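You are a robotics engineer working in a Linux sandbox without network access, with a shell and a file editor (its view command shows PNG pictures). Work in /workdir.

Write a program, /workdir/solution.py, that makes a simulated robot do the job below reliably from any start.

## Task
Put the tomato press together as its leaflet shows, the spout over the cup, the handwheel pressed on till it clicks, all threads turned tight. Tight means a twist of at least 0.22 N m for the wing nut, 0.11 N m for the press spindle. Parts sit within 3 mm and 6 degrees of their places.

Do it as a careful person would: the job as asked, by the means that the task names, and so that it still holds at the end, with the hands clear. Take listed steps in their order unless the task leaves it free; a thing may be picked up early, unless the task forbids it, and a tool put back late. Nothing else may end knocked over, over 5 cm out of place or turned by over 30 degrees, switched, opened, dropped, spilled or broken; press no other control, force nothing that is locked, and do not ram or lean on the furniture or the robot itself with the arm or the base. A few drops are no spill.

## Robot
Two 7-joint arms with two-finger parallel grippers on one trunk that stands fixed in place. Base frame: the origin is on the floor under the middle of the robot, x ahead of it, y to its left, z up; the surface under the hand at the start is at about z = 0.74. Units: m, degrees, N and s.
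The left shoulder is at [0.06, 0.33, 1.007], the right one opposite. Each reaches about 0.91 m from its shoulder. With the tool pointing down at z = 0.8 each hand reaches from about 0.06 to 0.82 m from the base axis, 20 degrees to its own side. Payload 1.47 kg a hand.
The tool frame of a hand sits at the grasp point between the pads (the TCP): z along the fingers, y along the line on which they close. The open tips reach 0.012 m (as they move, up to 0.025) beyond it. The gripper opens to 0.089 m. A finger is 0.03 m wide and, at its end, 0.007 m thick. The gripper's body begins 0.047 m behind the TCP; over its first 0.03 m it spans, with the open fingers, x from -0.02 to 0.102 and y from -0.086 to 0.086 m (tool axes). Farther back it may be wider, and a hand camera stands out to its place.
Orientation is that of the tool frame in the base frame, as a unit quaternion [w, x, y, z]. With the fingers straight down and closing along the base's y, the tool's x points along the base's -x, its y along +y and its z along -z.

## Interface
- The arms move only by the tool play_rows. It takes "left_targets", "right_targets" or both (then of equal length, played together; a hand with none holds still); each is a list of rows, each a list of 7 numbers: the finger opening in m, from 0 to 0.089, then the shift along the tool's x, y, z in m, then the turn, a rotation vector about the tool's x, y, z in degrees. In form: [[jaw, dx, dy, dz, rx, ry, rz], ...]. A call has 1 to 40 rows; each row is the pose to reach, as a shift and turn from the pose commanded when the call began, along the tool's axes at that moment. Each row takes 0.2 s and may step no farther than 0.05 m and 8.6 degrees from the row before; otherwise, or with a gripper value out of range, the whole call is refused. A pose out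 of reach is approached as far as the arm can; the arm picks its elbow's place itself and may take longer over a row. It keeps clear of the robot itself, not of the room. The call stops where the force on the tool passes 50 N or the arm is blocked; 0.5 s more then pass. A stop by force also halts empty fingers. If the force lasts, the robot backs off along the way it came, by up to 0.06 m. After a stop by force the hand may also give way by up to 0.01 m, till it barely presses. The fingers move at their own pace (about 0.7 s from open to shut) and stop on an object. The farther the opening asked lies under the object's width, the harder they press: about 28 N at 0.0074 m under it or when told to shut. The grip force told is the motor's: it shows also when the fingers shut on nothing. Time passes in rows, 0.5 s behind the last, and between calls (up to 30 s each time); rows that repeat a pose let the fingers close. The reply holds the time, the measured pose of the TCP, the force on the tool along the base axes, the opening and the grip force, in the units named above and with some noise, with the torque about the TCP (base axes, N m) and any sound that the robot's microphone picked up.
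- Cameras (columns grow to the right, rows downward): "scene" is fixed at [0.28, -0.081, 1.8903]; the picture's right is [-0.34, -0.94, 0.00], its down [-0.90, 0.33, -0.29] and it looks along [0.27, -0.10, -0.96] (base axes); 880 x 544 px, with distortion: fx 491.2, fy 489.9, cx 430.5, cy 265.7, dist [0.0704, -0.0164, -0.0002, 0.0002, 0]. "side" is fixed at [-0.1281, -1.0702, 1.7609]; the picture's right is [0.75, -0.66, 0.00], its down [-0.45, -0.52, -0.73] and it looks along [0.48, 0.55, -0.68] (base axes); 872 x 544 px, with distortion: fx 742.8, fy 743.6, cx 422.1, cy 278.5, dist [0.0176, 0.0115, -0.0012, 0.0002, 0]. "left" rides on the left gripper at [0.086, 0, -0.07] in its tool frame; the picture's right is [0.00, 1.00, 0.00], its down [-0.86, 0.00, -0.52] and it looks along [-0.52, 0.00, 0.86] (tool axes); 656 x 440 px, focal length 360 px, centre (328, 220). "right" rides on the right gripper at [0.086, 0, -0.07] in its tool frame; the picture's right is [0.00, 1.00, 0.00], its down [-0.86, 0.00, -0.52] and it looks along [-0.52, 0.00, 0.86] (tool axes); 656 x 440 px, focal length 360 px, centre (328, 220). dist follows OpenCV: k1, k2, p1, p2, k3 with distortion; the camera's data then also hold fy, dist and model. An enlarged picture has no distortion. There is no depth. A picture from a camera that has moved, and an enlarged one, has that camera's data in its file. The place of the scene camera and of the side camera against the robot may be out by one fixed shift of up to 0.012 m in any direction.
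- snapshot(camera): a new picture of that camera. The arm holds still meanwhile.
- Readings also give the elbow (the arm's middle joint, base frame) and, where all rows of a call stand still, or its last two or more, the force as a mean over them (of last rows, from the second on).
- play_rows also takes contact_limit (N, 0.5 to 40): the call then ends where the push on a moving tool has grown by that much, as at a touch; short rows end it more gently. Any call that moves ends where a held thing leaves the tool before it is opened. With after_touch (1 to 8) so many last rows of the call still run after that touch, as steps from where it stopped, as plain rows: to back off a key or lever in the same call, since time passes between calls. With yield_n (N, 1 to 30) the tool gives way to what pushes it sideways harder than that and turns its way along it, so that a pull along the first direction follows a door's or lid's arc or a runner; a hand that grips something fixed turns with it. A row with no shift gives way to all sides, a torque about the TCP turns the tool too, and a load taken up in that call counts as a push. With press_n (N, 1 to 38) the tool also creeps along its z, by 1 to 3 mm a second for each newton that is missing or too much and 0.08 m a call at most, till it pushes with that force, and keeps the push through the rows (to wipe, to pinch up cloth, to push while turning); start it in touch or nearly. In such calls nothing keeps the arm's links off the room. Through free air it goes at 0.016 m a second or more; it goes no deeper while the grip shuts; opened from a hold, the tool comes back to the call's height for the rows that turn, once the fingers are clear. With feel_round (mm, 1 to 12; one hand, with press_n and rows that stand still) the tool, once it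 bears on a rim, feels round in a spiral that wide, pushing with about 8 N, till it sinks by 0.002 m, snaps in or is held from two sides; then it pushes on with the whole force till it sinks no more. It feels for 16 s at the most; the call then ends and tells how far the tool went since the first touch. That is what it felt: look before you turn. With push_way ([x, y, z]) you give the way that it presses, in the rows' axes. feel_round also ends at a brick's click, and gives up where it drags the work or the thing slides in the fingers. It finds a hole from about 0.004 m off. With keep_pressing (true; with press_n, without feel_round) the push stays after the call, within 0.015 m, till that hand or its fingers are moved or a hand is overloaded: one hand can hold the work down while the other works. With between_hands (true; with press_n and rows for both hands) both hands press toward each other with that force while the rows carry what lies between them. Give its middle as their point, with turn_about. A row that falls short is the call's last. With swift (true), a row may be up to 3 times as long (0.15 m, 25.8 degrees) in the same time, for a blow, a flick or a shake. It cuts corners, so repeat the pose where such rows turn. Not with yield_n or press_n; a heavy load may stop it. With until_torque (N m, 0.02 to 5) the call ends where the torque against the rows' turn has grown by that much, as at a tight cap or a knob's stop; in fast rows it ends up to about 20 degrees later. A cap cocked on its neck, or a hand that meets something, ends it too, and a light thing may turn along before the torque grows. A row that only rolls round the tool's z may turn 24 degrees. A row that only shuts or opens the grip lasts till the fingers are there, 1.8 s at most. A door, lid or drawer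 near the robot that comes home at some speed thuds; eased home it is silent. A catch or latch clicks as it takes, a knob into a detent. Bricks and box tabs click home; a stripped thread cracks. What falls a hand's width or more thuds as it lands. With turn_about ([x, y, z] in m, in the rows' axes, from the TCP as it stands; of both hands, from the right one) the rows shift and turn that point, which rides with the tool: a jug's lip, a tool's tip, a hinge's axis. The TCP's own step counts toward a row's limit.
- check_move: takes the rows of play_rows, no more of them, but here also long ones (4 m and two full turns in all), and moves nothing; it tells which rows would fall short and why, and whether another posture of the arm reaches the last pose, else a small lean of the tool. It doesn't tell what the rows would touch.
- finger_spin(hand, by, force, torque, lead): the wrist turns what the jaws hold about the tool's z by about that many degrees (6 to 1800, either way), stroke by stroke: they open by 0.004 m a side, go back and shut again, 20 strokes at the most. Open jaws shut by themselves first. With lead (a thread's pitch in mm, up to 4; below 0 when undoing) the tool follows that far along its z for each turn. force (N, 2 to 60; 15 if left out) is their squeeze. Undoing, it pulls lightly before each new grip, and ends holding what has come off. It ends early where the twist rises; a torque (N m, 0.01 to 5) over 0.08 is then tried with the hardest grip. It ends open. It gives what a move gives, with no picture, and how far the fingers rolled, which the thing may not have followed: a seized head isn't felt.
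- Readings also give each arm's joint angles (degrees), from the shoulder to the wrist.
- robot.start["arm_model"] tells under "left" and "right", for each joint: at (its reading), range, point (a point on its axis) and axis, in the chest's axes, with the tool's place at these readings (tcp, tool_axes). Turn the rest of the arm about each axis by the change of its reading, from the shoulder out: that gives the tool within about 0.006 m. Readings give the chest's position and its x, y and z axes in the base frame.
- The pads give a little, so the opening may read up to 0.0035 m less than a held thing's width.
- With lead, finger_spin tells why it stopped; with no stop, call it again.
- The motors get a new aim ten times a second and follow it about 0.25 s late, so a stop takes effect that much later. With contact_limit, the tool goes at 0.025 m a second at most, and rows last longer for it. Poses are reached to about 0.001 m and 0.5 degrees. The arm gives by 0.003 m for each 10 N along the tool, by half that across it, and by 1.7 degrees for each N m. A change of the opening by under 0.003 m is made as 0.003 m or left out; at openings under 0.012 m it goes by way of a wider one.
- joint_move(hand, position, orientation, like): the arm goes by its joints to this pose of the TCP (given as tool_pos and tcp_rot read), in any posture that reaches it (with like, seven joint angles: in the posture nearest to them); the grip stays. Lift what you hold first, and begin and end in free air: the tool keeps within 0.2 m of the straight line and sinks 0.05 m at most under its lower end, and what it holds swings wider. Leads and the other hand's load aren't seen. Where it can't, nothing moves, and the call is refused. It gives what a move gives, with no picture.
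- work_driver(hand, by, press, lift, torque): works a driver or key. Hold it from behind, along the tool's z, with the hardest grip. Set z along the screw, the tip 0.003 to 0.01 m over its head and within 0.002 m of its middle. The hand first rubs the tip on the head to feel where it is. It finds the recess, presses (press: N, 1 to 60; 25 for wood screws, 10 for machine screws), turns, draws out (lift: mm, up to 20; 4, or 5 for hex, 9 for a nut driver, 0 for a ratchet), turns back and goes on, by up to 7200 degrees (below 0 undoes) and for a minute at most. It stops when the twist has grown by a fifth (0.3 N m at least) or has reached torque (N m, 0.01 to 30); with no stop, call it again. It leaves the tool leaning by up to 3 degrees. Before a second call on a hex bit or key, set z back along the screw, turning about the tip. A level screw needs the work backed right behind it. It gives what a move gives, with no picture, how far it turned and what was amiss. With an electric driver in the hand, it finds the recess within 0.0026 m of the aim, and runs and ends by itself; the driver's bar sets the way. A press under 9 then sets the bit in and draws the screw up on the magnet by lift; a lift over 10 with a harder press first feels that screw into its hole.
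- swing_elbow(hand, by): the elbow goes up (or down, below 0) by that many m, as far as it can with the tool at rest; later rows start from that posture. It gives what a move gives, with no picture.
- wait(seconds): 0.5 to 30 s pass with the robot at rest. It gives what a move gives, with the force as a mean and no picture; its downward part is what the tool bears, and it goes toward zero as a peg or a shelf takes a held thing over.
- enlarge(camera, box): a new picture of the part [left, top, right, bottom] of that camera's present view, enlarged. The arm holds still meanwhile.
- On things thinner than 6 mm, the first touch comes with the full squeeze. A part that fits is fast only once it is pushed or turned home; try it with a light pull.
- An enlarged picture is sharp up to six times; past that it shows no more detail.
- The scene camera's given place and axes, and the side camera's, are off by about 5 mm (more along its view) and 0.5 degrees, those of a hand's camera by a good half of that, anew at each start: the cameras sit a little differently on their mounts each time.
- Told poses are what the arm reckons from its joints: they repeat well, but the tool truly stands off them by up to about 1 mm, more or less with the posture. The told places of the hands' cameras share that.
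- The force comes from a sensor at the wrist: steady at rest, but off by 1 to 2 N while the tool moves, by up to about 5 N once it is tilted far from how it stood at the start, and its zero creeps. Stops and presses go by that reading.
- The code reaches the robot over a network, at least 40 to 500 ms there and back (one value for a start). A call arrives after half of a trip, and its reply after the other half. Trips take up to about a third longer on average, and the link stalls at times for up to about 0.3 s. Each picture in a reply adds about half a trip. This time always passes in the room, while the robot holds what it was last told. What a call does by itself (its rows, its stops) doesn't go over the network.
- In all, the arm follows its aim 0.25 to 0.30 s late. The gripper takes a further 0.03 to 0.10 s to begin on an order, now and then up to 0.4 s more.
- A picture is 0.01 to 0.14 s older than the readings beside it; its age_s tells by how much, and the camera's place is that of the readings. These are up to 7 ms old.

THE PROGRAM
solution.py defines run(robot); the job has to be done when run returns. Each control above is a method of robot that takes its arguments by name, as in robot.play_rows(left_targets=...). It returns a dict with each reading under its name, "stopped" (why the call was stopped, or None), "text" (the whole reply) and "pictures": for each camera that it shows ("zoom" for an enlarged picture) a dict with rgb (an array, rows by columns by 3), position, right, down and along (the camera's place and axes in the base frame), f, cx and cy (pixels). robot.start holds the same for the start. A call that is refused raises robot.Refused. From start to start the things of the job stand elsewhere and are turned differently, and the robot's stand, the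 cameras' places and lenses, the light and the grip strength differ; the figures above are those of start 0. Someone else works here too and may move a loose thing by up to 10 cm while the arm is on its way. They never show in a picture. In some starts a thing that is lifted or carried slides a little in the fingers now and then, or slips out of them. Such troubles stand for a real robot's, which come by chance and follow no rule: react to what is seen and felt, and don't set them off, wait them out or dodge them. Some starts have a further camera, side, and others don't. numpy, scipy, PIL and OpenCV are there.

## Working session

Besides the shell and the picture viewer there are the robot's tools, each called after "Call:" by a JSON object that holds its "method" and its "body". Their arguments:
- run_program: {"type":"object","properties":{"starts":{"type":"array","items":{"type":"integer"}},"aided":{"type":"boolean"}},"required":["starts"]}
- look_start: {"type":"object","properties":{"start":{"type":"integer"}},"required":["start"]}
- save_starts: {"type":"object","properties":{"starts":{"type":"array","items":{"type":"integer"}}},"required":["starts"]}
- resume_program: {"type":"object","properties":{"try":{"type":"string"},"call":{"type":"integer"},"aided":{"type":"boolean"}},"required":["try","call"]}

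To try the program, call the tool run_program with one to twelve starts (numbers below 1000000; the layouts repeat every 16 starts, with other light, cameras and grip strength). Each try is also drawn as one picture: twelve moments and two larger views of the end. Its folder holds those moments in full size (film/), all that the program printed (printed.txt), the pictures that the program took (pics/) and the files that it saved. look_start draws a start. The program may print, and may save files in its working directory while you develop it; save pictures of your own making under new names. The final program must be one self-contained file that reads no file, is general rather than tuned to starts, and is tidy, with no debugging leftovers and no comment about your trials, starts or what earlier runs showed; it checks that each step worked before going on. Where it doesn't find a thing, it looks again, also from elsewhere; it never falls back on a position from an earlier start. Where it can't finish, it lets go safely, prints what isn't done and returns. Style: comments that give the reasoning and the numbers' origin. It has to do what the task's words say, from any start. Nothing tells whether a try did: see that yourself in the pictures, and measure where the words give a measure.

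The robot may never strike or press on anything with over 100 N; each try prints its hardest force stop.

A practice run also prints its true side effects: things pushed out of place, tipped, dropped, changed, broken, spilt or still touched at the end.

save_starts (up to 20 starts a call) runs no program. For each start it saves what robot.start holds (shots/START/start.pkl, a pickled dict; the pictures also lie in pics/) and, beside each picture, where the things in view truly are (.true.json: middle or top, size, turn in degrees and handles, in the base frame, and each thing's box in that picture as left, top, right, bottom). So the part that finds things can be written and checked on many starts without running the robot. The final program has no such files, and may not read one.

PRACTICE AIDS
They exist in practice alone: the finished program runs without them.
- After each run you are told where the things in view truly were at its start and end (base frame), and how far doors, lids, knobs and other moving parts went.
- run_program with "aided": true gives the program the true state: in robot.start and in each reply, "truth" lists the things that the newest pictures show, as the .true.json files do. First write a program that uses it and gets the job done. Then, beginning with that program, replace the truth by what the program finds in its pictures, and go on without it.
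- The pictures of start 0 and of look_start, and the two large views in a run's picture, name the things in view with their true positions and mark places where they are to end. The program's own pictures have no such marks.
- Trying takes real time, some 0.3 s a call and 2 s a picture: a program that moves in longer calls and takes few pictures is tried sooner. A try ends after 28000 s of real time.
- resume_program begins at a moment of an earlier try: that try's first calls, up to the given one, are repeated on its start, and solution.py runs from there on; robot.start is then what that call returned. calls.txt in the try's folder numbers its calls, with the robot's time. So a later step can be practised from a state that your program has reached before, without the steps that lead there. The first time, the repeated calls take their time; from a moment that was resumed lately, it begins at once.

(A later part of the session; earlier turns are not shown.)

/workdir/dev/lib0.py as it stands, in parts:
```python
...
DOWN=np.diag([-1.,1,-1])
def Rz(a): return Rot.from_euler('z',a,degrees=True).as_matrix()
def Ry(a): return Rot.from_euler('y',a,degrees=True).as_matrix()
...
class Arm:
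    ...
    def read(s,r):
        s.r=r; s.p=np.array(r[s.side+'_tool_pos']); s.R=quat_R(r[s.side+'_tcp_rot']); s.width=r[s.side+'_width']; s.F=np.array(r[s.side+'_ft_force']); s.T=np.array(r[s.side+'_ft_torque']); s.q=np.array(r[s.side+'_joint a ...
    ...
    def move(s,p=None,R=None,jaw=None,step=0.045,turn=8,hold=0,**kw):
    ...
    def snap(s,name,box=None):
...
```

```bash
cd /workdir; cat runs/003_start0/printed.txt | cut -c1-400 | head -120; cat runs/003_start0/calls.txt | cut -c1-200 | head -30; ls runs runs/003_start0
```

```text
/workdir/runs/003_start0 ['.link', 'solution.py', 'printed.txt', 'pics'] True
left t=3.5 real=1.46 n=10 p=[0.3501 0.3487 1.1002] err=[ 0.1 -1.3  0.2] rerr=[0. 0. 0.] w=0.0889 F=[-0.1 -0.1  0.1] q=[  23.7  -38.5  -17.9  126.5  -11.    90.6 -170.5] stop=None pics=[]
t: 3.5
left_tool_pos: [0.3501, 0.3487, 1.1002]
left_tcp_rot: [0.0, 0.0, 1.0, 0.0]
left_ft_force: [-0.1, -0.1, 0.1]
left_ft_torque: [0.01, -0.03, 0.0]
left_width: 0.0889
left_gripper_force: 0.0
left_joint angles: [23.7, -38.5, -17.9, 126.5, -11.0, 90.6, -170.5]
left_elbow: [-0.0641, 0.402, 1.2682]
right_tool_pos: [0.347, -0.4138, 1.1059]
right_tcp_rot: [0.0, 0.0, 1.0, 0.0]
right_ft_force: [0.0, -0.3, 0.1]
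right_ft_torque: [0.04, 0.0, 0.01]
right_width: 0.0889
right_gripper_force: 0.0
right_joint angles: [-62.7, -41.7, 29.2, 123.7, 19.0, 93.9, 141.3]
right_elbow: [0.009, -0.1761, 1.256]
left joints allow a turn about the tool's z of: [80.0, -360.0]
chest position: [0.0001, 0.0, 1.0069]
chest axes: [[1.0, 0.0, 0.0], [0.0, 1.0, 0.0], [0.0, 0.0, 1.0]]
dict_keys(['stopped', 'text', 't', 'left_tool_pos', 'left_tcp_rot', 'left_ft_force', 'left_ft_torque', 'left_width', 'left_gripper_force', 'left_joint angles', 'left_elbow', 'right_tool_pos', 'right_tcp_rot', 'right_ft_force', 'right_ft_torque', 'right_width', 'right_gripper_force', 'right_joint angles', 'right_elbow', "left joints allow a turn about the tool's z of", 'chest position', 'chest axes
right t=4.7 real=0.55 n=3 p=[ 0.35   -0.2997  1.1006] err=[0.  0.3 0.6] rerr=[-0.2292  0.      0.    ] w=0.0889 F=[ 0.2 -0.4 -0.2] q=[-56.4 -50.8  35.8 124.6  27.2  99.  152.8] stop=None pics=[]
snap a0 0.57 [ 0.0869  0.0007 -0.0699] [-0.5166 -0.0007  0.8563] [0.0014 1.     0.0017] 360.1 328.0 220.0 (440, 656, 3)
taken
dict_keys(['stopped', 'text', 'taken', 'pictures'])
right hand would fall short: row 1 (row 1: joint 7 at its end (1 is at the shoulder); short by 0.201 m and 0.0 degrees; no clear posture reaches the last pose from here)
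dict_keys(['stopped', 'text', 'right hand would fall short', 'pictures'])
right hand would fall short: row 1 (row 1: joint 7 at its end (1 is at the shoulder); short by 0.084 m and 0.0 degrees; no clear posture reaches the last pose from here; it does with the tool turned by [0.0, -30.0, 0.0] degrees about the base axes)
right t=6.9 real=0.72 n=5 p=[ 0.5502 -0.2205  1.1008] err=[ 0.2 -0.5  0.8] rerr=[0.     0.2292 0.    ] w=0.0889 F=[ 0.2 -0.3 -0.1] q=[-100.1  -34.3   85.6   86.4   34.3   95.7  168.3] stop=None pics=[]
snap a1 0.53 [ 0.0863 -0.0004 -0.0702] [-0.5143  0.0012  0.8575] [ 0.001   1.     -0.0009] 360.1 328.0 220.0 (440, 656, 3)
snap a1z 0.55 [ 0.0867 -0.0008 -0.07  ] [-0.5165  0.0015  0.8562] [ 0.0009  1.     -0.0013] 720.3 328.0 220.0 (440, 656, 3)
right t=9.5 real=0.99 n=4 p=[ 0.5501 -0.2209  1.1004] err=[ 0.1 -0.9  0.4] rerr=[0. 0. 0.] w=0.0 F=[ 0.  -0.3 -0.1] q=[-99.6 -34.3  85.2  86.8  34.4  95.3 168.2] stop=None pics=[]
snap a2 0.52 [ 0.0869 -0.0009 -0.0698] [-0.5169  0.0012  0.856 ] [ 0.0008  1.     -0.001 ] 360.1 328.0 220.0 (440, 656, 3)
right t=11.6 real=0.85 n=4 p=[ 0.5501 -0.2209  1.1004] err=[ 0.1 -0.9  0.4] rerr=[0. 0. 0.] w=0.0399 F=[-0.1 -0.4 -0.1] q=[-99.6 -34.3  85.2  86.8  34.4  95.3 168.2] stop=None pics=[]
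snap a3 0.71 [ 0.0869 -0.0009 -0.0698] [-0.5169  0.0012  0.856 ] [ 0.0008  1.     -0.001 ] 360.1 328.0 220.0 (440, 656, 3)
right t=13.7 real=0.78 n=4 p=[ 0.5501 -0.2209  1.1004] err=[ 0.1 -0.9  0.4] rerr=[0. 0. 0.] w=0.0889 F=[0.2 0.  0. ] q=[-99.6 -34.3  85.2  86.8  34.4  95.3 168.2] stop=None pics=[]
right t=16.8 real=1.27 n=12 p=[ 0.55   -0.2205  1.1004] err=[ 0.  -0.5  0.4] rerr=[-0.    -0.162  0.081] w=0.0889 F=[ 0.3 -0.2  0.1] q=[-100.6  -18.   100.3   88.4   17.7   88.3   89.6] stop=None pics=[]
snap a4 0.71 [ 0.0867  0.0002 -0.07  ] [-0.5174  0.0011  0.8557] [0.0025 1.     0.0002] 360.1 328.0 220.0 (440, 656, 3)
right t=20.1 real=1.32 n=12 p=[ 0.5505 -0.22    1.1006] err=[0.5 0.  0.6] rerr=[-0.2292 -0.1146  0.    ] w=0.0889 F=[0. 0. 0.] q=[-99.7 -35.   84.8  86.7  34.8  95.5 168. ] stop=None pics=[]
right t=21.8 real=0.75 n=12 p=[ 0.5501 -0.22    1.0999] err=[ 0.1  0.  -0.1] rerr=[ 0.     -0.1702 61.6216] w=0.0889 F=[-0.4 -0.1  0. ] q=[-127.8  -83.3   39.7   81.9   89.4  140.5  175.3] stop=None pics=[]
snap a5 0.53 [ 0.0409 -0.0768 -0.0696] [-0.2461  0.4544  0.8561] [0.8794 0.4761 0.0001] 360.1 328.0 220.0 (440, 656, 3)
right t=22.9 real=0.46 n=12 p=[ 0.5497 -0.2205  1.1004] err=[-0.3 -0.5  0.4] rerr=[  0.       0.     150.5105] w=0.0889 F=[ 0.2 -0.1 -0.2] q=[-127.9  -83.1   39.8   81.7   89.2  140.5  175.2] stop=None pics=[]
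snap a6 0.47 [-0.0761 -0.0419 -0.0698] [0.449  0.2534 0.8568] [ 0.4915 -0.8709 -0.0001] 360.1 328.0 220.0 (440, 656, 3)
t: 24.8
left_tool_pos: [0.3503, 0.3485, 1.1002]
left_tcp_rot: [0.0, 0.0, 1.0, 0.0]
left_ft_force: [0.1, 0.0, -0.1]
left_mean force: [0.03, -0.01, 0.03]
left_ft_torque: [0.0, 0.01, 0.01]
left_width: 0.0889
left_gripper_force: 0.1
left_joint angles: [23.8, -38.4, -17.9, 126.5, -11.0, 90.6, -170.5]
left_elbow: [-0.0641, 0.402, 1.268]
right_tool_pos: [0.5497, -0.2205, 1.1004]
right_tcp_rot: [0.0, 0.246, 0.969, 0.0]
right_ft_force: [0.2, -0.1, -0.3]
right_mean force: [0.21, -0.13, -0.16]
right_ft_torque: [0.01, 0.02, 0.0]
right_width: 0.0889
right_gripper_force: 0.0
right_joint angles: [-127.9, -83.1, 39.8, 81.7, 89.2, 140.5, 175.2]
right_elbow: [0.262, -0.125, 1.0822]
chest position: [0.0001, 0.0, 1.0069]
chest axes: [[1.0, 0.0, 0.0], [0.0, 1.0, 0.0], [0.0, 0.0, 1.0]]
1 3.5 s play_rows
2 4.7 s play_rows
3 4.8 s snapshot
4 5.1 s snapshot
5 5.2 s check_move
6 5.2 s check_move
7 6.9 s play_rows
8 7.0 s snapshot
9 7.2 s enlarge
10 9.5 s play_rows
11 9.5 s snapshot
12 11.6 s play_rows
13 11.7 s snapshot
14 13.7 s play_rows
15 16.8 s play_rows
16 16.9 s snapshot
17 20.1 s play_rows
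18 21.8 s play_rows
19 21.9 s snapshot
20 22.9 s play_rows
21 23.0 s snapshot
22 24.8 s wait
runs:
001_start0
003_start0

runs/003_start0:
a0.pkl
a0.png
a1.pkl
a1.png
a1z.pkl
a1z.png
a2.pkl
a2.png
a3.pkl
a3.png
a4.pkl
a4.png
a5.pkl
a5.png
a6.pkl
a6.png
calls.txt
film
film.png
pics
printed.txt
solution.py
```

View /workdir/runs/003_start0/a1.png

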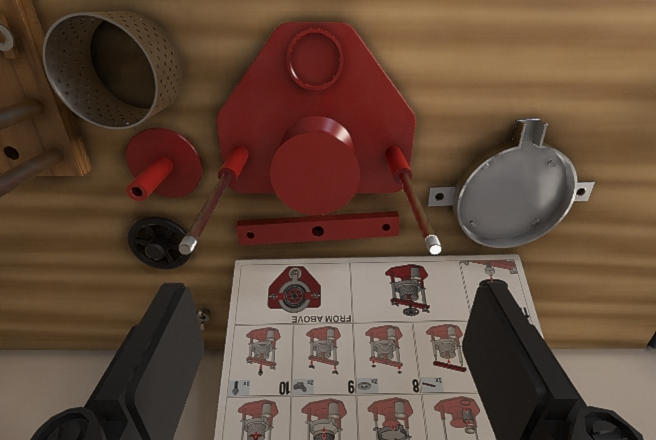

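View /workdir/runs/003_start0/a2.png

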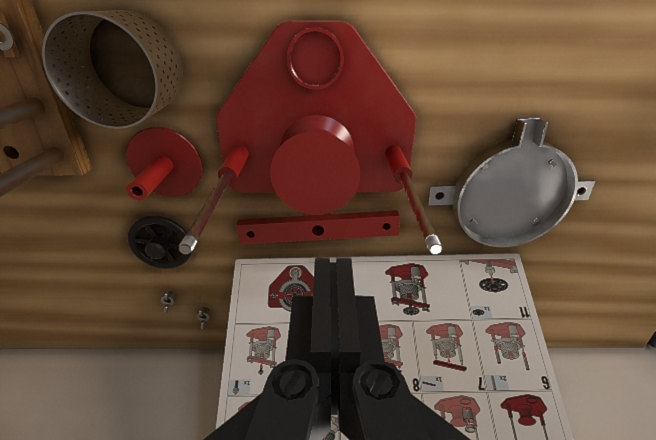

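```bash
cd /workdir
cat > dev/kin0.py <<'EOF'
import pickle, numpy as np
from scipy.spatial.transform import Rotation as Rot
np.set_printoptions(precision=4, suppress=True, linewidth=200)
for s in (0,1,5):
  d=pickle.load(open(f'/workdir/shots/{s}/start.pkl','rb'))
  for side in ('left','right'):
    m=d['arm_model'][side]
    P=np.array(m['point']);A=np.array(m['axis']);tcp=np.array(m['tcp']);T=np.array(m['tool_axes']).T
    q=np.array(m['at'])
    # go to zero pose
    for j in range(7):
        R=Rot.from_rotvec(-np.radians(q[j])*A[j]/np.linalg.norm(A[j])).as_matrix()
        P[j+1:]=(P[j+1:]-P[j])@R.T+P[j]; A[j+1:]=A[j+1:]@R.T; tcp=R@(tcp-P[j])+P[j]; T=R@T
    print(s,side,m['range'][0]); print(np.hstack([P,A])); print(tcp); print(T)
EOF
python3 dev/kin0.py | head -60
```

```text
0 left [-175.0, 175.0]
[[ 0.06    0.33    0.      0.      0.     -1.    ]
 [ 0.06    0.33    0.     -0.      1.      0.    ]
 [ 0.06    0.33    0.293  -0.      0.     -1.    ]
 [ 0.1125  0.33    0.293  -0.0001  1.     -0.    ]
 [ 0.035   0.33    0.6355 -0.0001 -0.     -1.    ]
 [ 0.035   0.33    0.6355 -0.0001  1.     -0.    ]
 [-0.041   0.33    0.7325 -0.      0.0001 -1.    ]]
[-0.041   0.3299  0.8823]
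[[-1.     -0.      0.    ]
 [ 0.     -1.     -0.0001]
 [ 0.     -0.0001  1.    ]]
0 right [-175.0, 175.0]
[[ 0.06   -0.33    0.      0.      0.      1.    ]
 [ 0.06   -0.33    0.      0.0001  1.      0.    ]
 [ 0.06   -0.33    0.293  -0.0001 -0.      1.    ]
 [ 0.1125 -0.33    0.293  -0.      1.      0.0001]
 [ 0.035  -0.33    0.6355 -0.     -0.0001  1.    ]
 [ 0.035  -0.33    0.6355 -0.0001  1.      0.0001]
 [-0.041  -0.3301  0.7325  0.     -0.0002  1.    ]]
[-0.0409 -0.3302  0.8823]
[[-1.      0.      0.    ]
 [-0.     -1.     -0.0002]
 [ 0.     -0.0002  1.    ]]
1 left [-175.0, 175.0]
[[ 0.06    0.33    0.      0.      0.     -1.    ]
 [ 0.06    0.33    0.     -0.      1.      0.    ]
 [ 0.06    0.33    0.293  -0.0001  0.     -1.    ]
 [ 0.1125  0.33    0.293   0.      1.     -0.    ]
 [ 0.035   0.33    0.6355 -0.     -0.     -1.    ]
 [ 0.035   0.33    0.6355 -0.      1.     -0.0001]
 [-0.041   0.33    0.7324 -0.     -0.0001 -1.    ]]
[-0.041   0.33    0.8822]
[[-1.      0.0001  0.    ]
 [-0.0001 -1.      0.0001]
 [ 0.     -0.      1.    ]]
1 right [-175.0, 175.0]
[[ 0.06   -0.33    0.      0.      0.      1.    ]
 [ 0.06   -0.33    0.     -0.      1.      0.    ]
 [ 0.06   -0.33    0.293   0.     -0.      1.    ]
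 [ 0.1125 -0.33    0.293  -0.      1.      0.    ]
 [ 0.035  -0.33    0.6355 -0.0001  0.      1.    ]
 [ 0.035  -0.33    0.6355  0.      1.     -0.    ]
 [-0.041  -0.33    0.7325  0.      0.      1.    ]]
[-0.041  -0.3299  0.8823]
[[-1.     -0.0001  0.    ]
 [ 0.0001 -1.      0.    ]
 [ 0.      0.      1.    ]]
5 left [-175.0, 175.0]
[[ 0.06    0.33    0.      0.      0.     -1.    ]
 [ 0.06    0.33    0.     -0.0001  1.      0.    ]
 [ 0.06    0.33    0.293   0.     -0.     -1.    ]
 [ 0.1125  0.33    0.293  -0.0001  1.     -0.    ]
 [ 0.035   0.3301  0.6355  0.0001 -0.     -0.9999]
 [ 0.035   0.3301  0.6355 -0.0001  1.0001  0.    ]
 [-0.0409  0.33    0.7324  0.     -0.     -1.    ]]
[-0.0409  0.3301  0.8822]
[[-1.      0.0002 -0.    ]
 [-0.0002 -1.      0.    ]
 [-0.      0.      1.    ]]
```

```bash
cd /workdir; cat > dev/kin.py <<'EOF'
SHOULDER={'left':np.array([0.06,0.33,1.007]),'right':np.array([0.06,-0.33,1.007])}
SIGN={'left':np.array([-1,1,-1,1,-1,1,-1.]),'right':np.ones(7)}
QLO=np.array([-175,-116,-175,-3,-175,-95,-175.]); QHI=np.array([175,118,175,181,175,178,175.])
def _rz(a):
    c,s=np.cos(a),np.sin(a); o=np.zeros_like(c); return np.stack([np.stack([c,-s,o],-1),np.stack([s,c,o],-1),np.stack([o,o,o+1],-1)],-2)
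def _ry(a):
    c,s=np.cos(a),np.sin(a); o=np.zeros_like(c); return np.stack([np.stack([c,o,s],-1),np.stack([o,o+1,o],-1),np.stack([-s,o,c],-1)],-2)
UPPER=np.array([0.0525,0,0.293]); FORE=np.array([-0.0775,0,0.3425]); HAND=np.array([-0.076,0,0.2468]); FLIP=np.diag([-1.,-1,1])
def fk(side,q):
    q=np.radians(np.asarray(q,float)*SIGN[side]); q=np.moveaxis(q,-1,0)
    R3=_rz(q[0])@_ry(q[1])@_rz(q[2]); E=SHOULDER[side]+R3@UPPER
    R4=R3@_ry(q[3]); W=E+R4@FORE
    R6=R4@_rz(q[4])@_ry(q[5]); P=W+R6@HAND
    return P,R6@_rz(q[6])@FLIP,E,W
def ik_all(side,p,R,q7=np.arange(-172,173,2.)):
    a=np.radians(q7); R6=R@FLIP@_rz(-a); W=np.asarray(p)-R6@HAND; v=W-SHOULDER[side]; d=np.linalg.norm(v,axis=1)
    lu,lf=np.linalg.norm(UPPER),np.linalg.norm(FORE)
    c=(d*d-lu*lu-lf*lf)/(2*lu*lf); ok=c<1
    q4=np.arccos(np.clip(c,-1,1))+np.arctan2(UPPER[0],UPPER[2])-np.arctan2(FORE[0],FORE[2])
    v4=_ry(-q4)@UPPER+FORE; v6=np.einsum('nji,nj->ni',R6,v)
    out=[]
    for sg in (1,-1):
        s5=-v6[:,1]/v4[:,0]; good=ok&(abs(s5)<=1); q5=np.arcsin(np.clip(s5,-1,1))
        if sg<0: q5=np.pi-q5
        q6=np.arctan2(v4[:,0]*np.cos(q5),v4[:,2])-np.arctan2(v6[:,0],v6[:,2])
        R3=R6@_ry(-q6)@_rz(-q5)@_ry(-q4)
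        for s2 in (1,-1):
            q2=s2*np.arccos(np.clip(R3[:,2,2],-1,1)); q1=np.arctan2(s2*R3[:,1,2],s2*R3[:,0,2]); q3=np.arctan2(s2*R3[:,2,1],-s2*R3[:,2,0])
            Q=np.degrees(np.stack([q1,q2,q3,q4,q5,q6,a],1)); Q=((Q+180)%360-180)*SIGN[side]
            good2=good&(Q>QLO+2).all(1)&(Q<QHI-2).all(1)
            out.append(Q[good2])
    return np.concatenate(out)
def ik(side,p,R):
    Q=ik_all(side,p,R)
    if not len(Q): return None
    cost=(Q[:,2]/60)**2+(Q[:,4]/60)**2+(Q[:,0]/120)**2+(np.maximum(0,abs(Q[:,6])-120)/30)**2
    return Q[np.argmin(cost)]
def R_quat(R):
    x,y,z,w=Rot.from_matrix(R).as_quat(); return [float(w),float(x),float(y),float(z)]
def jmove(a,p,R):
    q=ik(a.side,p,R); t=time.time()
    r=a.robot.joint_move(hand=a.side,position=[float(v) for v in p],orientation=R_quat(R),like=[float(v) for v in q])
    a.read(r); a.cp=np.array(p,float); a.cR=R.copy()
    print('jmove',r['t'],round(time.time()-t,2),q,a.q,a.p-p,r['stopped']); return r
CAM_P=np.array([0.0865,0,-0.07]); CAM_A=np.array([-0.5165,0,0.8563])
def view_pose(target,dist,yaw,tilt=0):
    R=Rz(yaw)@DOWN@Ry(tilt)
    return np.array(target)-R@(CAM_P+CAM_A*dist),R
EOF
cat dev/lib0.py dev/kin.py > /tmp/k.py; cat >> /tmp/k.py <<'EOF'
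print(fk('left',[32.3, 14.5, 11.8, 97.0, -3.1, 68.9, -135.1]))
print(fk('right',[-62.8, -41.7, 29.2, 123.7, 19.0, 93.9, 141.3]))
for side in ('left','right'):
  for yaw in (180,90,-90):
    p=np.array([0.6,-0.1,1.0]);R=Rz(yaw)@DOWN
    Q=ik_all(side,p,R); P,RR,E,W=fk(side,Q); print(len(Q),abs(P-p).max(),abs(RR-R).max(),ik(side,p,R))
EOF
python3 /tmp/k.py
```

```text
(array([ 0.461 , -0.0404,  0.9793]), array([[-1.    , -0.0008, -0.0015],
       [-0.0008,  1.    ,  0.0004],
       [ 0.0015,  0.0004, -1.    ]]), array([0.1583, 0.2551, 1.2778]), array([0.4075, 0.0131, 1.2262]))
(array([ 0.3469, -0.4143,  1.1062]), array([[-1.    ,  0.0016,  0.0008],
       [ 0.0016,  1.    , -0.0003],
       [-0.0008, -0.0003, -1.    ]]), array([ 0.0093, -0.1754,  1.2563]), array([ 0.2875, -0.3666,  1.3529]))Traceback (most recent call last):
  File "/tmp/k.py", line 92, in <module>
    Q=ik_all(side,p,R); P,RR,E,W=fk(side,Q); print(len(Q),abs(P-p).max(),abs(RR-R).max(),ik(side,p,R))
                                                          ~~~~~~~~~~~~^^
    return umr_maximum(a, axis, None, out, keepdims, initial, where)
ValueError: zero-size array to reduction operation maximum which has no identity
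```

```bash
cd /workdir; cat dev/lib0.py dev/kin.py > /tmp/k.py; cat >> /tmp/k.py <<'EOF'
for side in ('left','right'):
  for yaw in (180,90,-90):
    p=np.array([0.5,0,1.0]);R=Rz(yaw)@DOWN
    Q=ik_all(side,p,R); P,RR,E,W=fk(side,Q); print(len(Q),abs(P-p).max(),abs(RR-R).max(),ik(side,p,R))
for z in (0.75,0.8,0.85,0.9,0.95,1.0,1.05,1.1):
  o=[]
  for tilt in (0,5,10,20,30,45,60,75,90):
    for x in np.arange(1.0,0.5,-0.005):
        R=Ry(-tilt)@Rz(180)@DOWN
        if len(ik_all('right',[x,-0.33,z],R)): break
    o.append(round(x-0.06,3))
  print(z,np.array(o))
EOF
python3 /tmp/k.py
cat > dev/e2.py <<'EOF'
def run(robot):
    L=Arm(robot,'left'); R=Arm(robot,'right')
    jmove(L,[0.30,0.40,1.12],Rz(180)@DOWN)
    jmove(R,[0.40,-0.33,1.12],Rz(180)@DOWN)
    n=[0]
    def shot(a,target,dist,yaw,name,tilt=0,boxes=(None,),up=1.08):
        p,Rr=view_pose(target,dist,yaw,tilt)
        if ik(a.side,p,Rr) is None: print('no ik',name,p); return
        hi=max(up,p[2])
        if ik(a.side,[p[0],p[1],hi],Rr) is None: print('no ik hi',name,p); return
        if a.cp[2]<up: a.move([a.cp[0],a.cp[1],up])
        jmove(a,[p[0],p[1],hi],Rr)
        a.move(p,hold=2)
        for i,b in enumerate(boxes): a.snap(f'{name}_{i}',b)
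    Z2=[164,110,492,330]
    for i,yaw in enumerate((180,135,90,45,-45,-90,-135)):
        shot(R,[0.58,-0.22,0.85],0.30,yaw,f'base{i}',boxes=(None,Z2,[0,0,328,220],[328,0,656,220]))
    for i,yaw in enumerate((180,90,-90,30)):
        shot(R,[0.56,-0.52,0.78],0.25,yaw,f'rack{i}',boxes=(None,Z2,[0,0,328,220],[328,0,656,220]))
    for i,yaw in enumerate((180,90,-90,30)):
        shot(R,[0.512,-0.721,0.753],0.17,yaw,f'spin{i}',boxes=(None,[228,153,428,287]))
    for i,yaw in enumerate((180,90,-90,30)):
        shot(R,[0.423,-0.369,0.749],0.20,yaw,f'pad{i}',boxes=(None,[273,183,383,257]))
    jmove(R,[0.30,-0.5,1.12],Rz(180)@DOWN)
    for i,yaw in enumerate((180,90,-90,-30)):
        shot(L,[0.668,0.023,0.751],0.25,yaw,f'pan{i}',boxes=(None,Z2))
    for i,yaw in enumerate((180,90,-90)):
        shot(L,[0.533,0.236,0.749],0.2,yaw,f'tray{i}',boxes=(None,Z2))
    for i,yaw in enumerate((180,90,-90)):
        shot(L,[0.334,-0.008,0.75],0.2,yaw,f'sieve{i}',boxes=(None,[228,153,428,287]))
    for i,yaw in enumerate((180,90,-90)):
        shot(L,[0.377,-0.172,0.77],0.2,yaw,f'cup{i}',boxes=(None,[228,153,428,287]))
EOF
cat dev/lib0.py dev/kin.py dev/e2.py > solution.py
```

```text
143 7.771561172376096e-16 1.6338690523916202e-15 [31.3757 14.5769  6.318  93.2648 -1.6664 72.2501 38.    ]
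143 7.771561172376096e-16 1.3062436510748944e-15 [ 31.3757  14.5769   6.318   93.2648  -1.6664  72.2501 -52.    ]
143 6.661338147750939e-16 1.5748825584894852e-15 [ 31.3757  14.5769   6.318   93.2648  -1.6664  72.2501 128.    ]
143 6.661338147750939e-16 1.8570016839582225e-15 [31.3757 14.5769  6.318  93.2648 -1.6664 72.2501 38.    ]
143 6.661338147750939e-16 1.857001683958223e-15 [ 31.3757  14.5769   6.318   93.2648  -1.6664  72.2501 128.    ]
143 6.661338147750939e-16 1.2329146145126085e-15 [ 31.3757  14.5769   6.318   93.2648  -1.6664  72.2501 -52.    ]
0.75 [0.72  0.745 0.765 0.8   0.83  0.86  0.865 0.855 0.865]
0.8 [0.72  0.745 0.765 0.8   0.835 0.87  0.88  0.865 0.88 ]
0.85 [0.715 0.74  0.76  0.8   0.835 0.875 0.89  0.885 0.89 ]
0.9 [0.705 0.73  0.75  0.795 0.83  0.875 0.895 0.895 0.89 ]
0.95 [0.695 0.715 0.74  0.785 0.825 0.87  0.9   0.9   0.895]
1.0 [0.675 0.7   0.725 0.77  0.815 0.865 0.895 0.905 0.89 ]
1.05 [0.655 0.68  0.705 0.755 0.8   0.855 0.89  0.905 0.89 ]
1.1 [0.625 0.65  0.68  0.73  0.775 0.84  0.88  0.9   0.895]
```

Call:
{"method": "run_program", "body": {"starts": [0], "aided": true}}

```text
start 0: the program ran to its end; ended at 235 s after 168 calls; force stops 0; side effects: none; picture: runs/004_start0/film.png
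truly, at the start (base frame, m): juice cup middle [0.377, -0.172, 0.77], turned -100.0 degrees; seed sieve middle [0.334, -0.008, 0.75], turned 148.0 degrees; juice pan middle [0.668, 0.023, 0.751], turned -88.0 degrees; drain tray middle [0.533, 0.236, 0.749], turned 77.0 degrees; press basket middle [0.52, -0.435, 0.776], turned -90.0 degrees; pressing plate middle [0.637, -0.428, 0.781], turned -88.0 degrees; thrust pad middle [0.423, -0.369, 0.749], turned -40.0 degrees; spacer tube middle [0.561, -0.547, 0.814], turned -90.0 degrees; washer middle [0.491, -0.547, 0.772], turned -90.0 degrees; spacer tube middle [0.618, -0.547, 0.814], turned -90.0 degrees; washer middle [0.491, -0.601, 0.772], turned -90.0 degrees; crossbeam middle [0.731, -0.235, 0.748], turned -86.0 degrees; wing nut middle [0.901, -0.425, 0.751], turned 175.0 degrees; wing nut middle [0.866, -0.474, 0.751], turned 166.0 degrees; press spindle middle [0.512, -0.721, 0.753], turned -140.0 degrees; handwheel middle [0.759, -0.462, 0.754], turned -101.0 degrees
truly, at the end (base frame, m): juice cup middle [0.377, -0.172, 0.77], turned -100.0 degrees; seed sieve middle [0.334, -0.008, 0.75], turned 148.0 degrees; juice pan middle [0.668, 0.023, 0.751], turned -88.0 degrees; drain tray middle [0.533, 0.236, 0.749], turned 77.0 degrees; press basket middle [0.52, -0.435, 0.776], turned -90.0 degrees; pressing plate middle [0.637, -0.428, 0.781], turned -88.0 degrees; thrust pad middle [0.423, -0.369, 0.749], turned -40.0 degrees; spacer tube middle [0.561, -0.547, 0.814], turned -90.0 degrees; washer middle [0.491, -0.547, 0.772], turned -90.0 degrees; spacer tube middle [0.618, -0.547, 0.814], turned -90.0 degrees; washer middle [0.491, -0.601, 0.772], turned -90.0 degrees; crossbeam middle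 [0.731, -0.235, 0.748], turned -86.0 degrees; wing nut middle [0.901, -0.425, 0.751], turned 175.0 degrees; wing nut middle [0.866, -0.474, 0.751], turned 166.0 degrees; press spindle middle [0.512, -0.721, 0.753], turned -140.0 degrees; handwheel middle [0.759, -0.462, 0.754], turned -101.0 degrees
0 (440, 656, 3)
snap sieve2_1 0.69 [ 0.0875 -0.0007 -0.0695] [-0.5183  0.0015  0.8552] [ 0.0018  1.     -0.0006] 1181.2 328.0 220.0 (440, 656, 3)
left t=214.2 real=0.95 n=6 p=[0.3342 0.0087 1.0802] err=[ 0.2 -0.1  0.2] rerr=[-0.2429 -0.2429  0.081 ] w=0.0889 F=[ 0.3 -0.2  0. ] q=[ 24.8 -12.2  21.9 110.4   4.6  80.8 135.6] stop=None pics=[]
jmove 216.6 1.08 [52.2385 28.8651  6.6906 59.4504 -3.2259 91.8468 58.    ] [51.8 28.9  7.5 59.5 -3.8 91.8 58.4] [-0.0001  0.     -0.0005] None
left t=218.6 real=1.12 n=7 p=[ 0.3938 -0.1713  0.8711] err=[-0.    0.7  -0.16] rerr=[ 0.1146 -0.1146  0.2292] w=0.0889 F=[0.3 0.1 0.1] q=[50.5 30.9  7.4 91.1 -4.6 58.4 59.4] stop=None pics=[]
snap cup0_0 0.68 [ 0.0862 -0.0018 -0.0696] [-0.5165 -0.0002  0.8563] [0.0043 1.     0.0028] 360.1 328.0 220.0 (440, 656, 3)
snap cup0_1 0.71 [ 0.0862 -0.0017 -0.0698] [-0.5164  0.      0.8563] [0.0042 1.     0.0025] 1181.2 328.0 220.0 (440, 656, 3)
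left t=220.9 real=0.81 n=5 p=[ 0.3935 -0.1723  1.0794] err=[-0.3 -0.3 -0.6] rerr=[ 0.1146 -0.1146  0.2292] w=0.0889 F=[ 0.5 -0.2 -0.6] q=[51.3 29.   8.3 59.4 -4.1 91.9 58.6] stop=None pics=[]
jmove 223.4 1.14 [ 55.1304  30.4895   5.811   56.873   -2.948   92.7627 -30.    ] [ 53.6  30.5   8.4  56.9  -4.3  92.7 -29.5] [0.0002 0.0001 0.0003] None
left t=225.4 real=0.88 n=7 p=[ 0.3769 -0.1885  0.8712] err=[-0.1   0.3  -0.06] rerr=[-0.     -0.1621  0.    ] w=0.0889 F=[ 0.  -0.2  0.2] q=[ 53.5  31.8   6.4  89.5  -4.   58.9 -29. ] stop=None pics=[]
snap cup1_0 0.63 [ 0.0849  0.0001 -0.0697] [-0.5176  0.      0.8556] [0.0001 1.     0.    ] 360.1 328.0 220.0 (440, 656, 3)
snap cup1_1 0.75 [ 0.085   0.0001 -0.0701] [-0.5173 -0.0001  0.8558] [0.0001 1.     0.0002] 1181.2 328.0 220.0 (440, 656, 3)
left t=227.8 real=0.86 n=5 p=[ 0.377 -0.188  1.08 ] err=[0.  0.8 0. ] rerr=[0. 0. 0.] w=0.0889 F=[ 0.2  0.1 -0.3] q=[ 53.7  30.3   8.1  57.3  -4.1  92.6 -29.4] stop=None pics=[]
jmove 232.1 1.96 [ 66.1409  22.5658 -12.9844  69.3532   4.9478  88.6073 144.    ] [ 67.5  22.9 -15.1  68.9   5.8  89.  143.5] [0.0008 0.0003 0.0004] None
left t=234.2 real=1.21 n=7 p=[ 0.377  -0.1552  0.8711] err=[ 0.   -0.   -0.16] rerr=[ 0.081  0.081 -0.   ] w=0.0889 F=[0.2 0.  0.2] q=[ 67.7  27.  -12.8  97.7   7.   56.3 142.3] stop=None pics=[]
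snap cup2_0 0.65 [ 0.0872  0.0002 -0.0699] [-0.5145 -0.002   0.8575] [0.0008 1.     0.0028] 360.1 328.0 220.0 (440, 656, 3)
snap cup2_1 0.81 [ 0.0873  0.0002 -0.0701] [-0.5146 -0.0019  0.8574] [0.0009 1.     0.0027] 1181.2 328.0 220.0 (440, 656, 3)
```

```bash
cd /workdir; grep -a "no ik" runs/004_start0/printed.txt; cat > dev/mont.py <<'EOF'
import sys
from PIL import Image, ImageDraw
import numpy as np
def mont(files,out,cols=2,gain=None,w=None):
    ims=[Image.open(f).convert('RGB') if isinstance(f,str) else Image.fromarray(f) for f in files]
    if w: ims=[i.resize((w,int(i.height*w/i.width)),Image.LANCZOS) for i in ims]
    W=max(i.width for i in ims);H=max(i.height for i in ims)
    M=Image.new('RGB',(W*cols,H*((len(ims)+cols-1)//cols)))
    for k,i in enumerate(ims):
        if gain: i=Image.fromarray((255*(np.array(i)/255.)**gain).astype('uint8'))
        if isinstance(files[k],str): ImageDraw.Draw(i).text((2,2),files[k].split('/')[-1],fill=(0,255,255))
        M.paste(i,((k%cols)*W,(k//cols)*H))
    M.save(out)
if __name__=='__main__':
    a=sys.argv[1:]; cols=2; gain=None; w=None
    while a[0].startswith('-'):
        if a[0]=='-c': cols=int(a[1])
        if a[0]=='-g': gain=float(a[1])
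        if a[0]=='-w': w=int(a[1])
        a=a[2:]
    mont(a,'/workdir/pics/m.png',cols,gain,w)
EOF
cd runs/004_start0; ls *_0.png | tr '\n' ' '; python3 ../../dev/mont.py -g 0.7 base0_0.png base2_0.png rack0_0.png rack1_1.png; cp ../../pics/m.png ../../pics/m1.png;  python3 ../../dev/mont.py -g 0.7 spin0_1.png spin1_1.png pad0_1.png pad1_1.png; cp ../../pics/m.png ../../pics/m2.png; python3 ../../dev/mont.py -g 0.8 pan1_1.png pan2_1.png tray0_1.png sieve0_1.png
```

```text
no ik pan0 [0.7106 0.023  0.8951]
no ik hi pan1 [ 0.668  -0.0196  0.8951]
no ik hi pan2 [0.668  0.0656 0.8951]
base0_0.png base1_0.png base2_0.png base3_0.png base4_0.png base5_0.png base6_0.png cup0_0.png cup1_0.png cup2_0.png pad0_0.png pad1_0.png pad2_0.png pad3_0.png pan3_0.png rack0_0.png rack1_0.png rack2_0.png rack3_0.png sieve0_0.png sieve1_0.png sieve2_0.png spin0_0.png spin1_0.png spin2_0.png spin3_0.png tray0_0.png tray1_0.png tray2_0.png Traceback (most recent call last):
  File "/workdir/runs/004_start0/../../dev/mont.py", line 21, in <module>
    mont(a,'/workdir/pics/m.png',cols,gain,w)
    ~~~~^^^^^^^^^^^^^^^^^^^^^^^^^^^^^^^^^^^^^
  File "/workdir/runs/004_start0/../../dev/mont.py", line 5, in mont
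    ims=[Image.open(f).convert('RGB') if isinstance(f,str) else Image.fromarray(f) for f in files]
         ~~~~~~~~~~^^^
    fp = builtins.open(filename, "rb")
FileNotFoundError: [Errno 2] No such file or directory: 'pan1_1.png'
```

View /workdir/pics/m1.png

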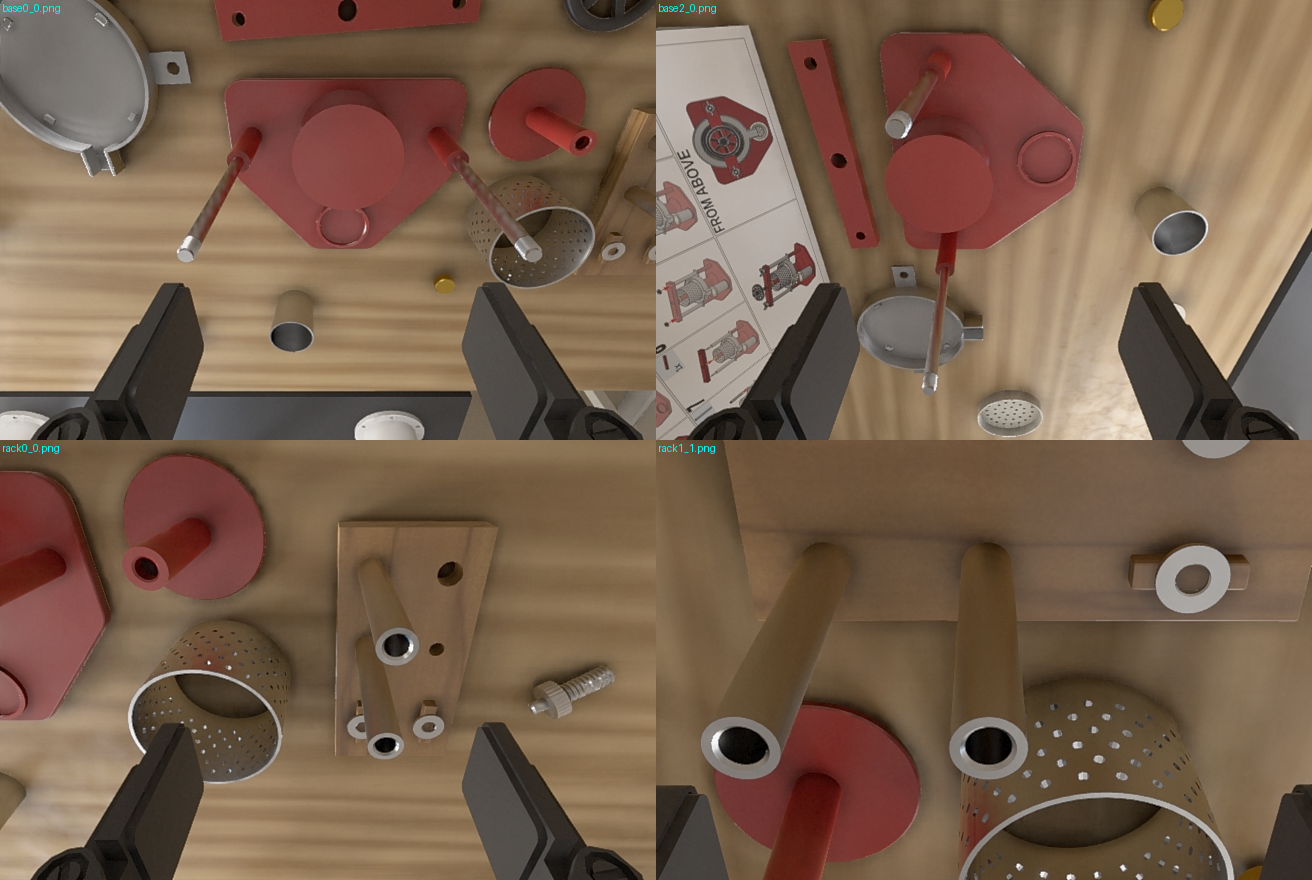

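View /workdir/pics/m2.png

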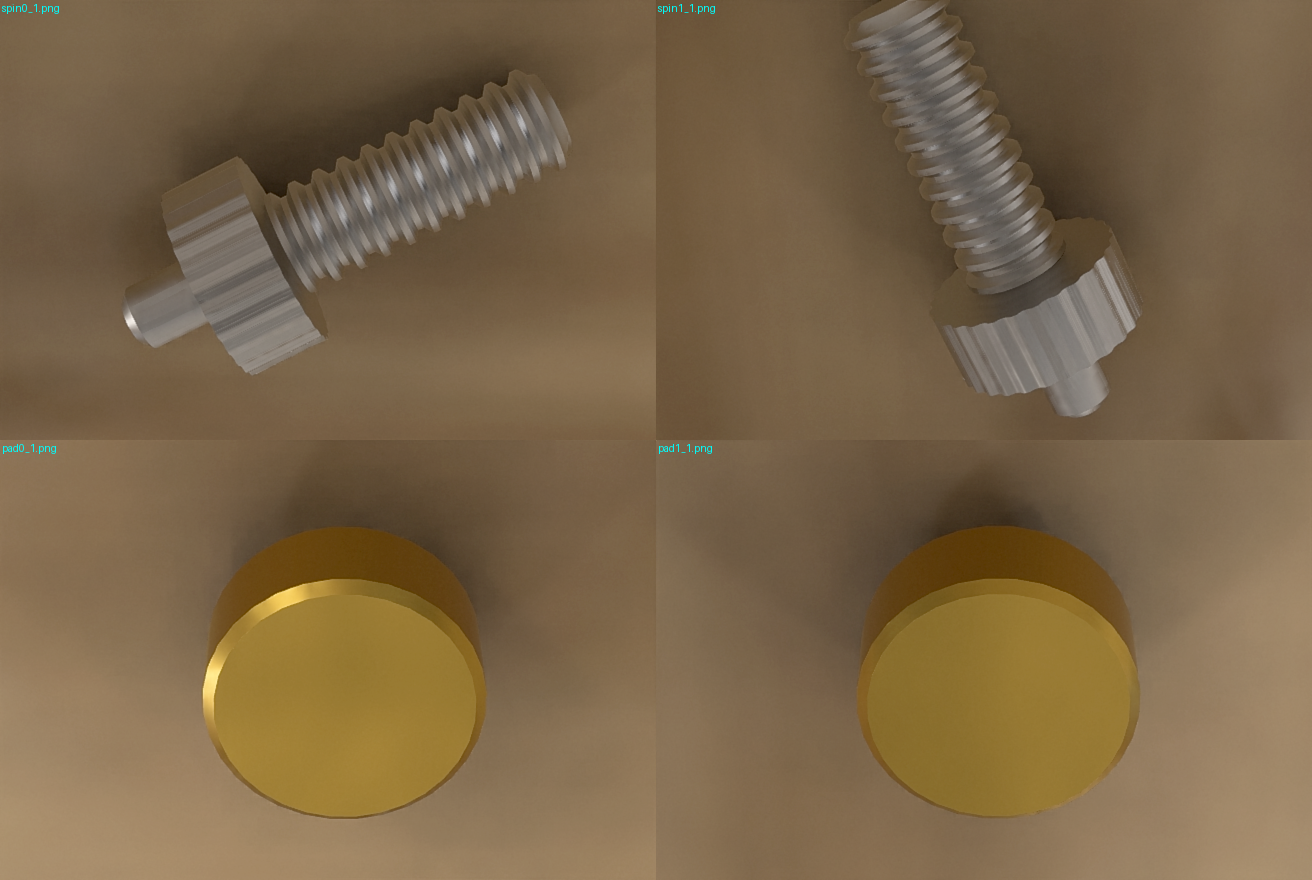

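```bash
cd /workdir/runs/004_start0; python3 ../../dev/mont.py -g 0.8 pan3_1.png cup0_1.png tray0_1.png sieve0_1.png base1_1.png base3_0.png
```

```text
(no output)
```

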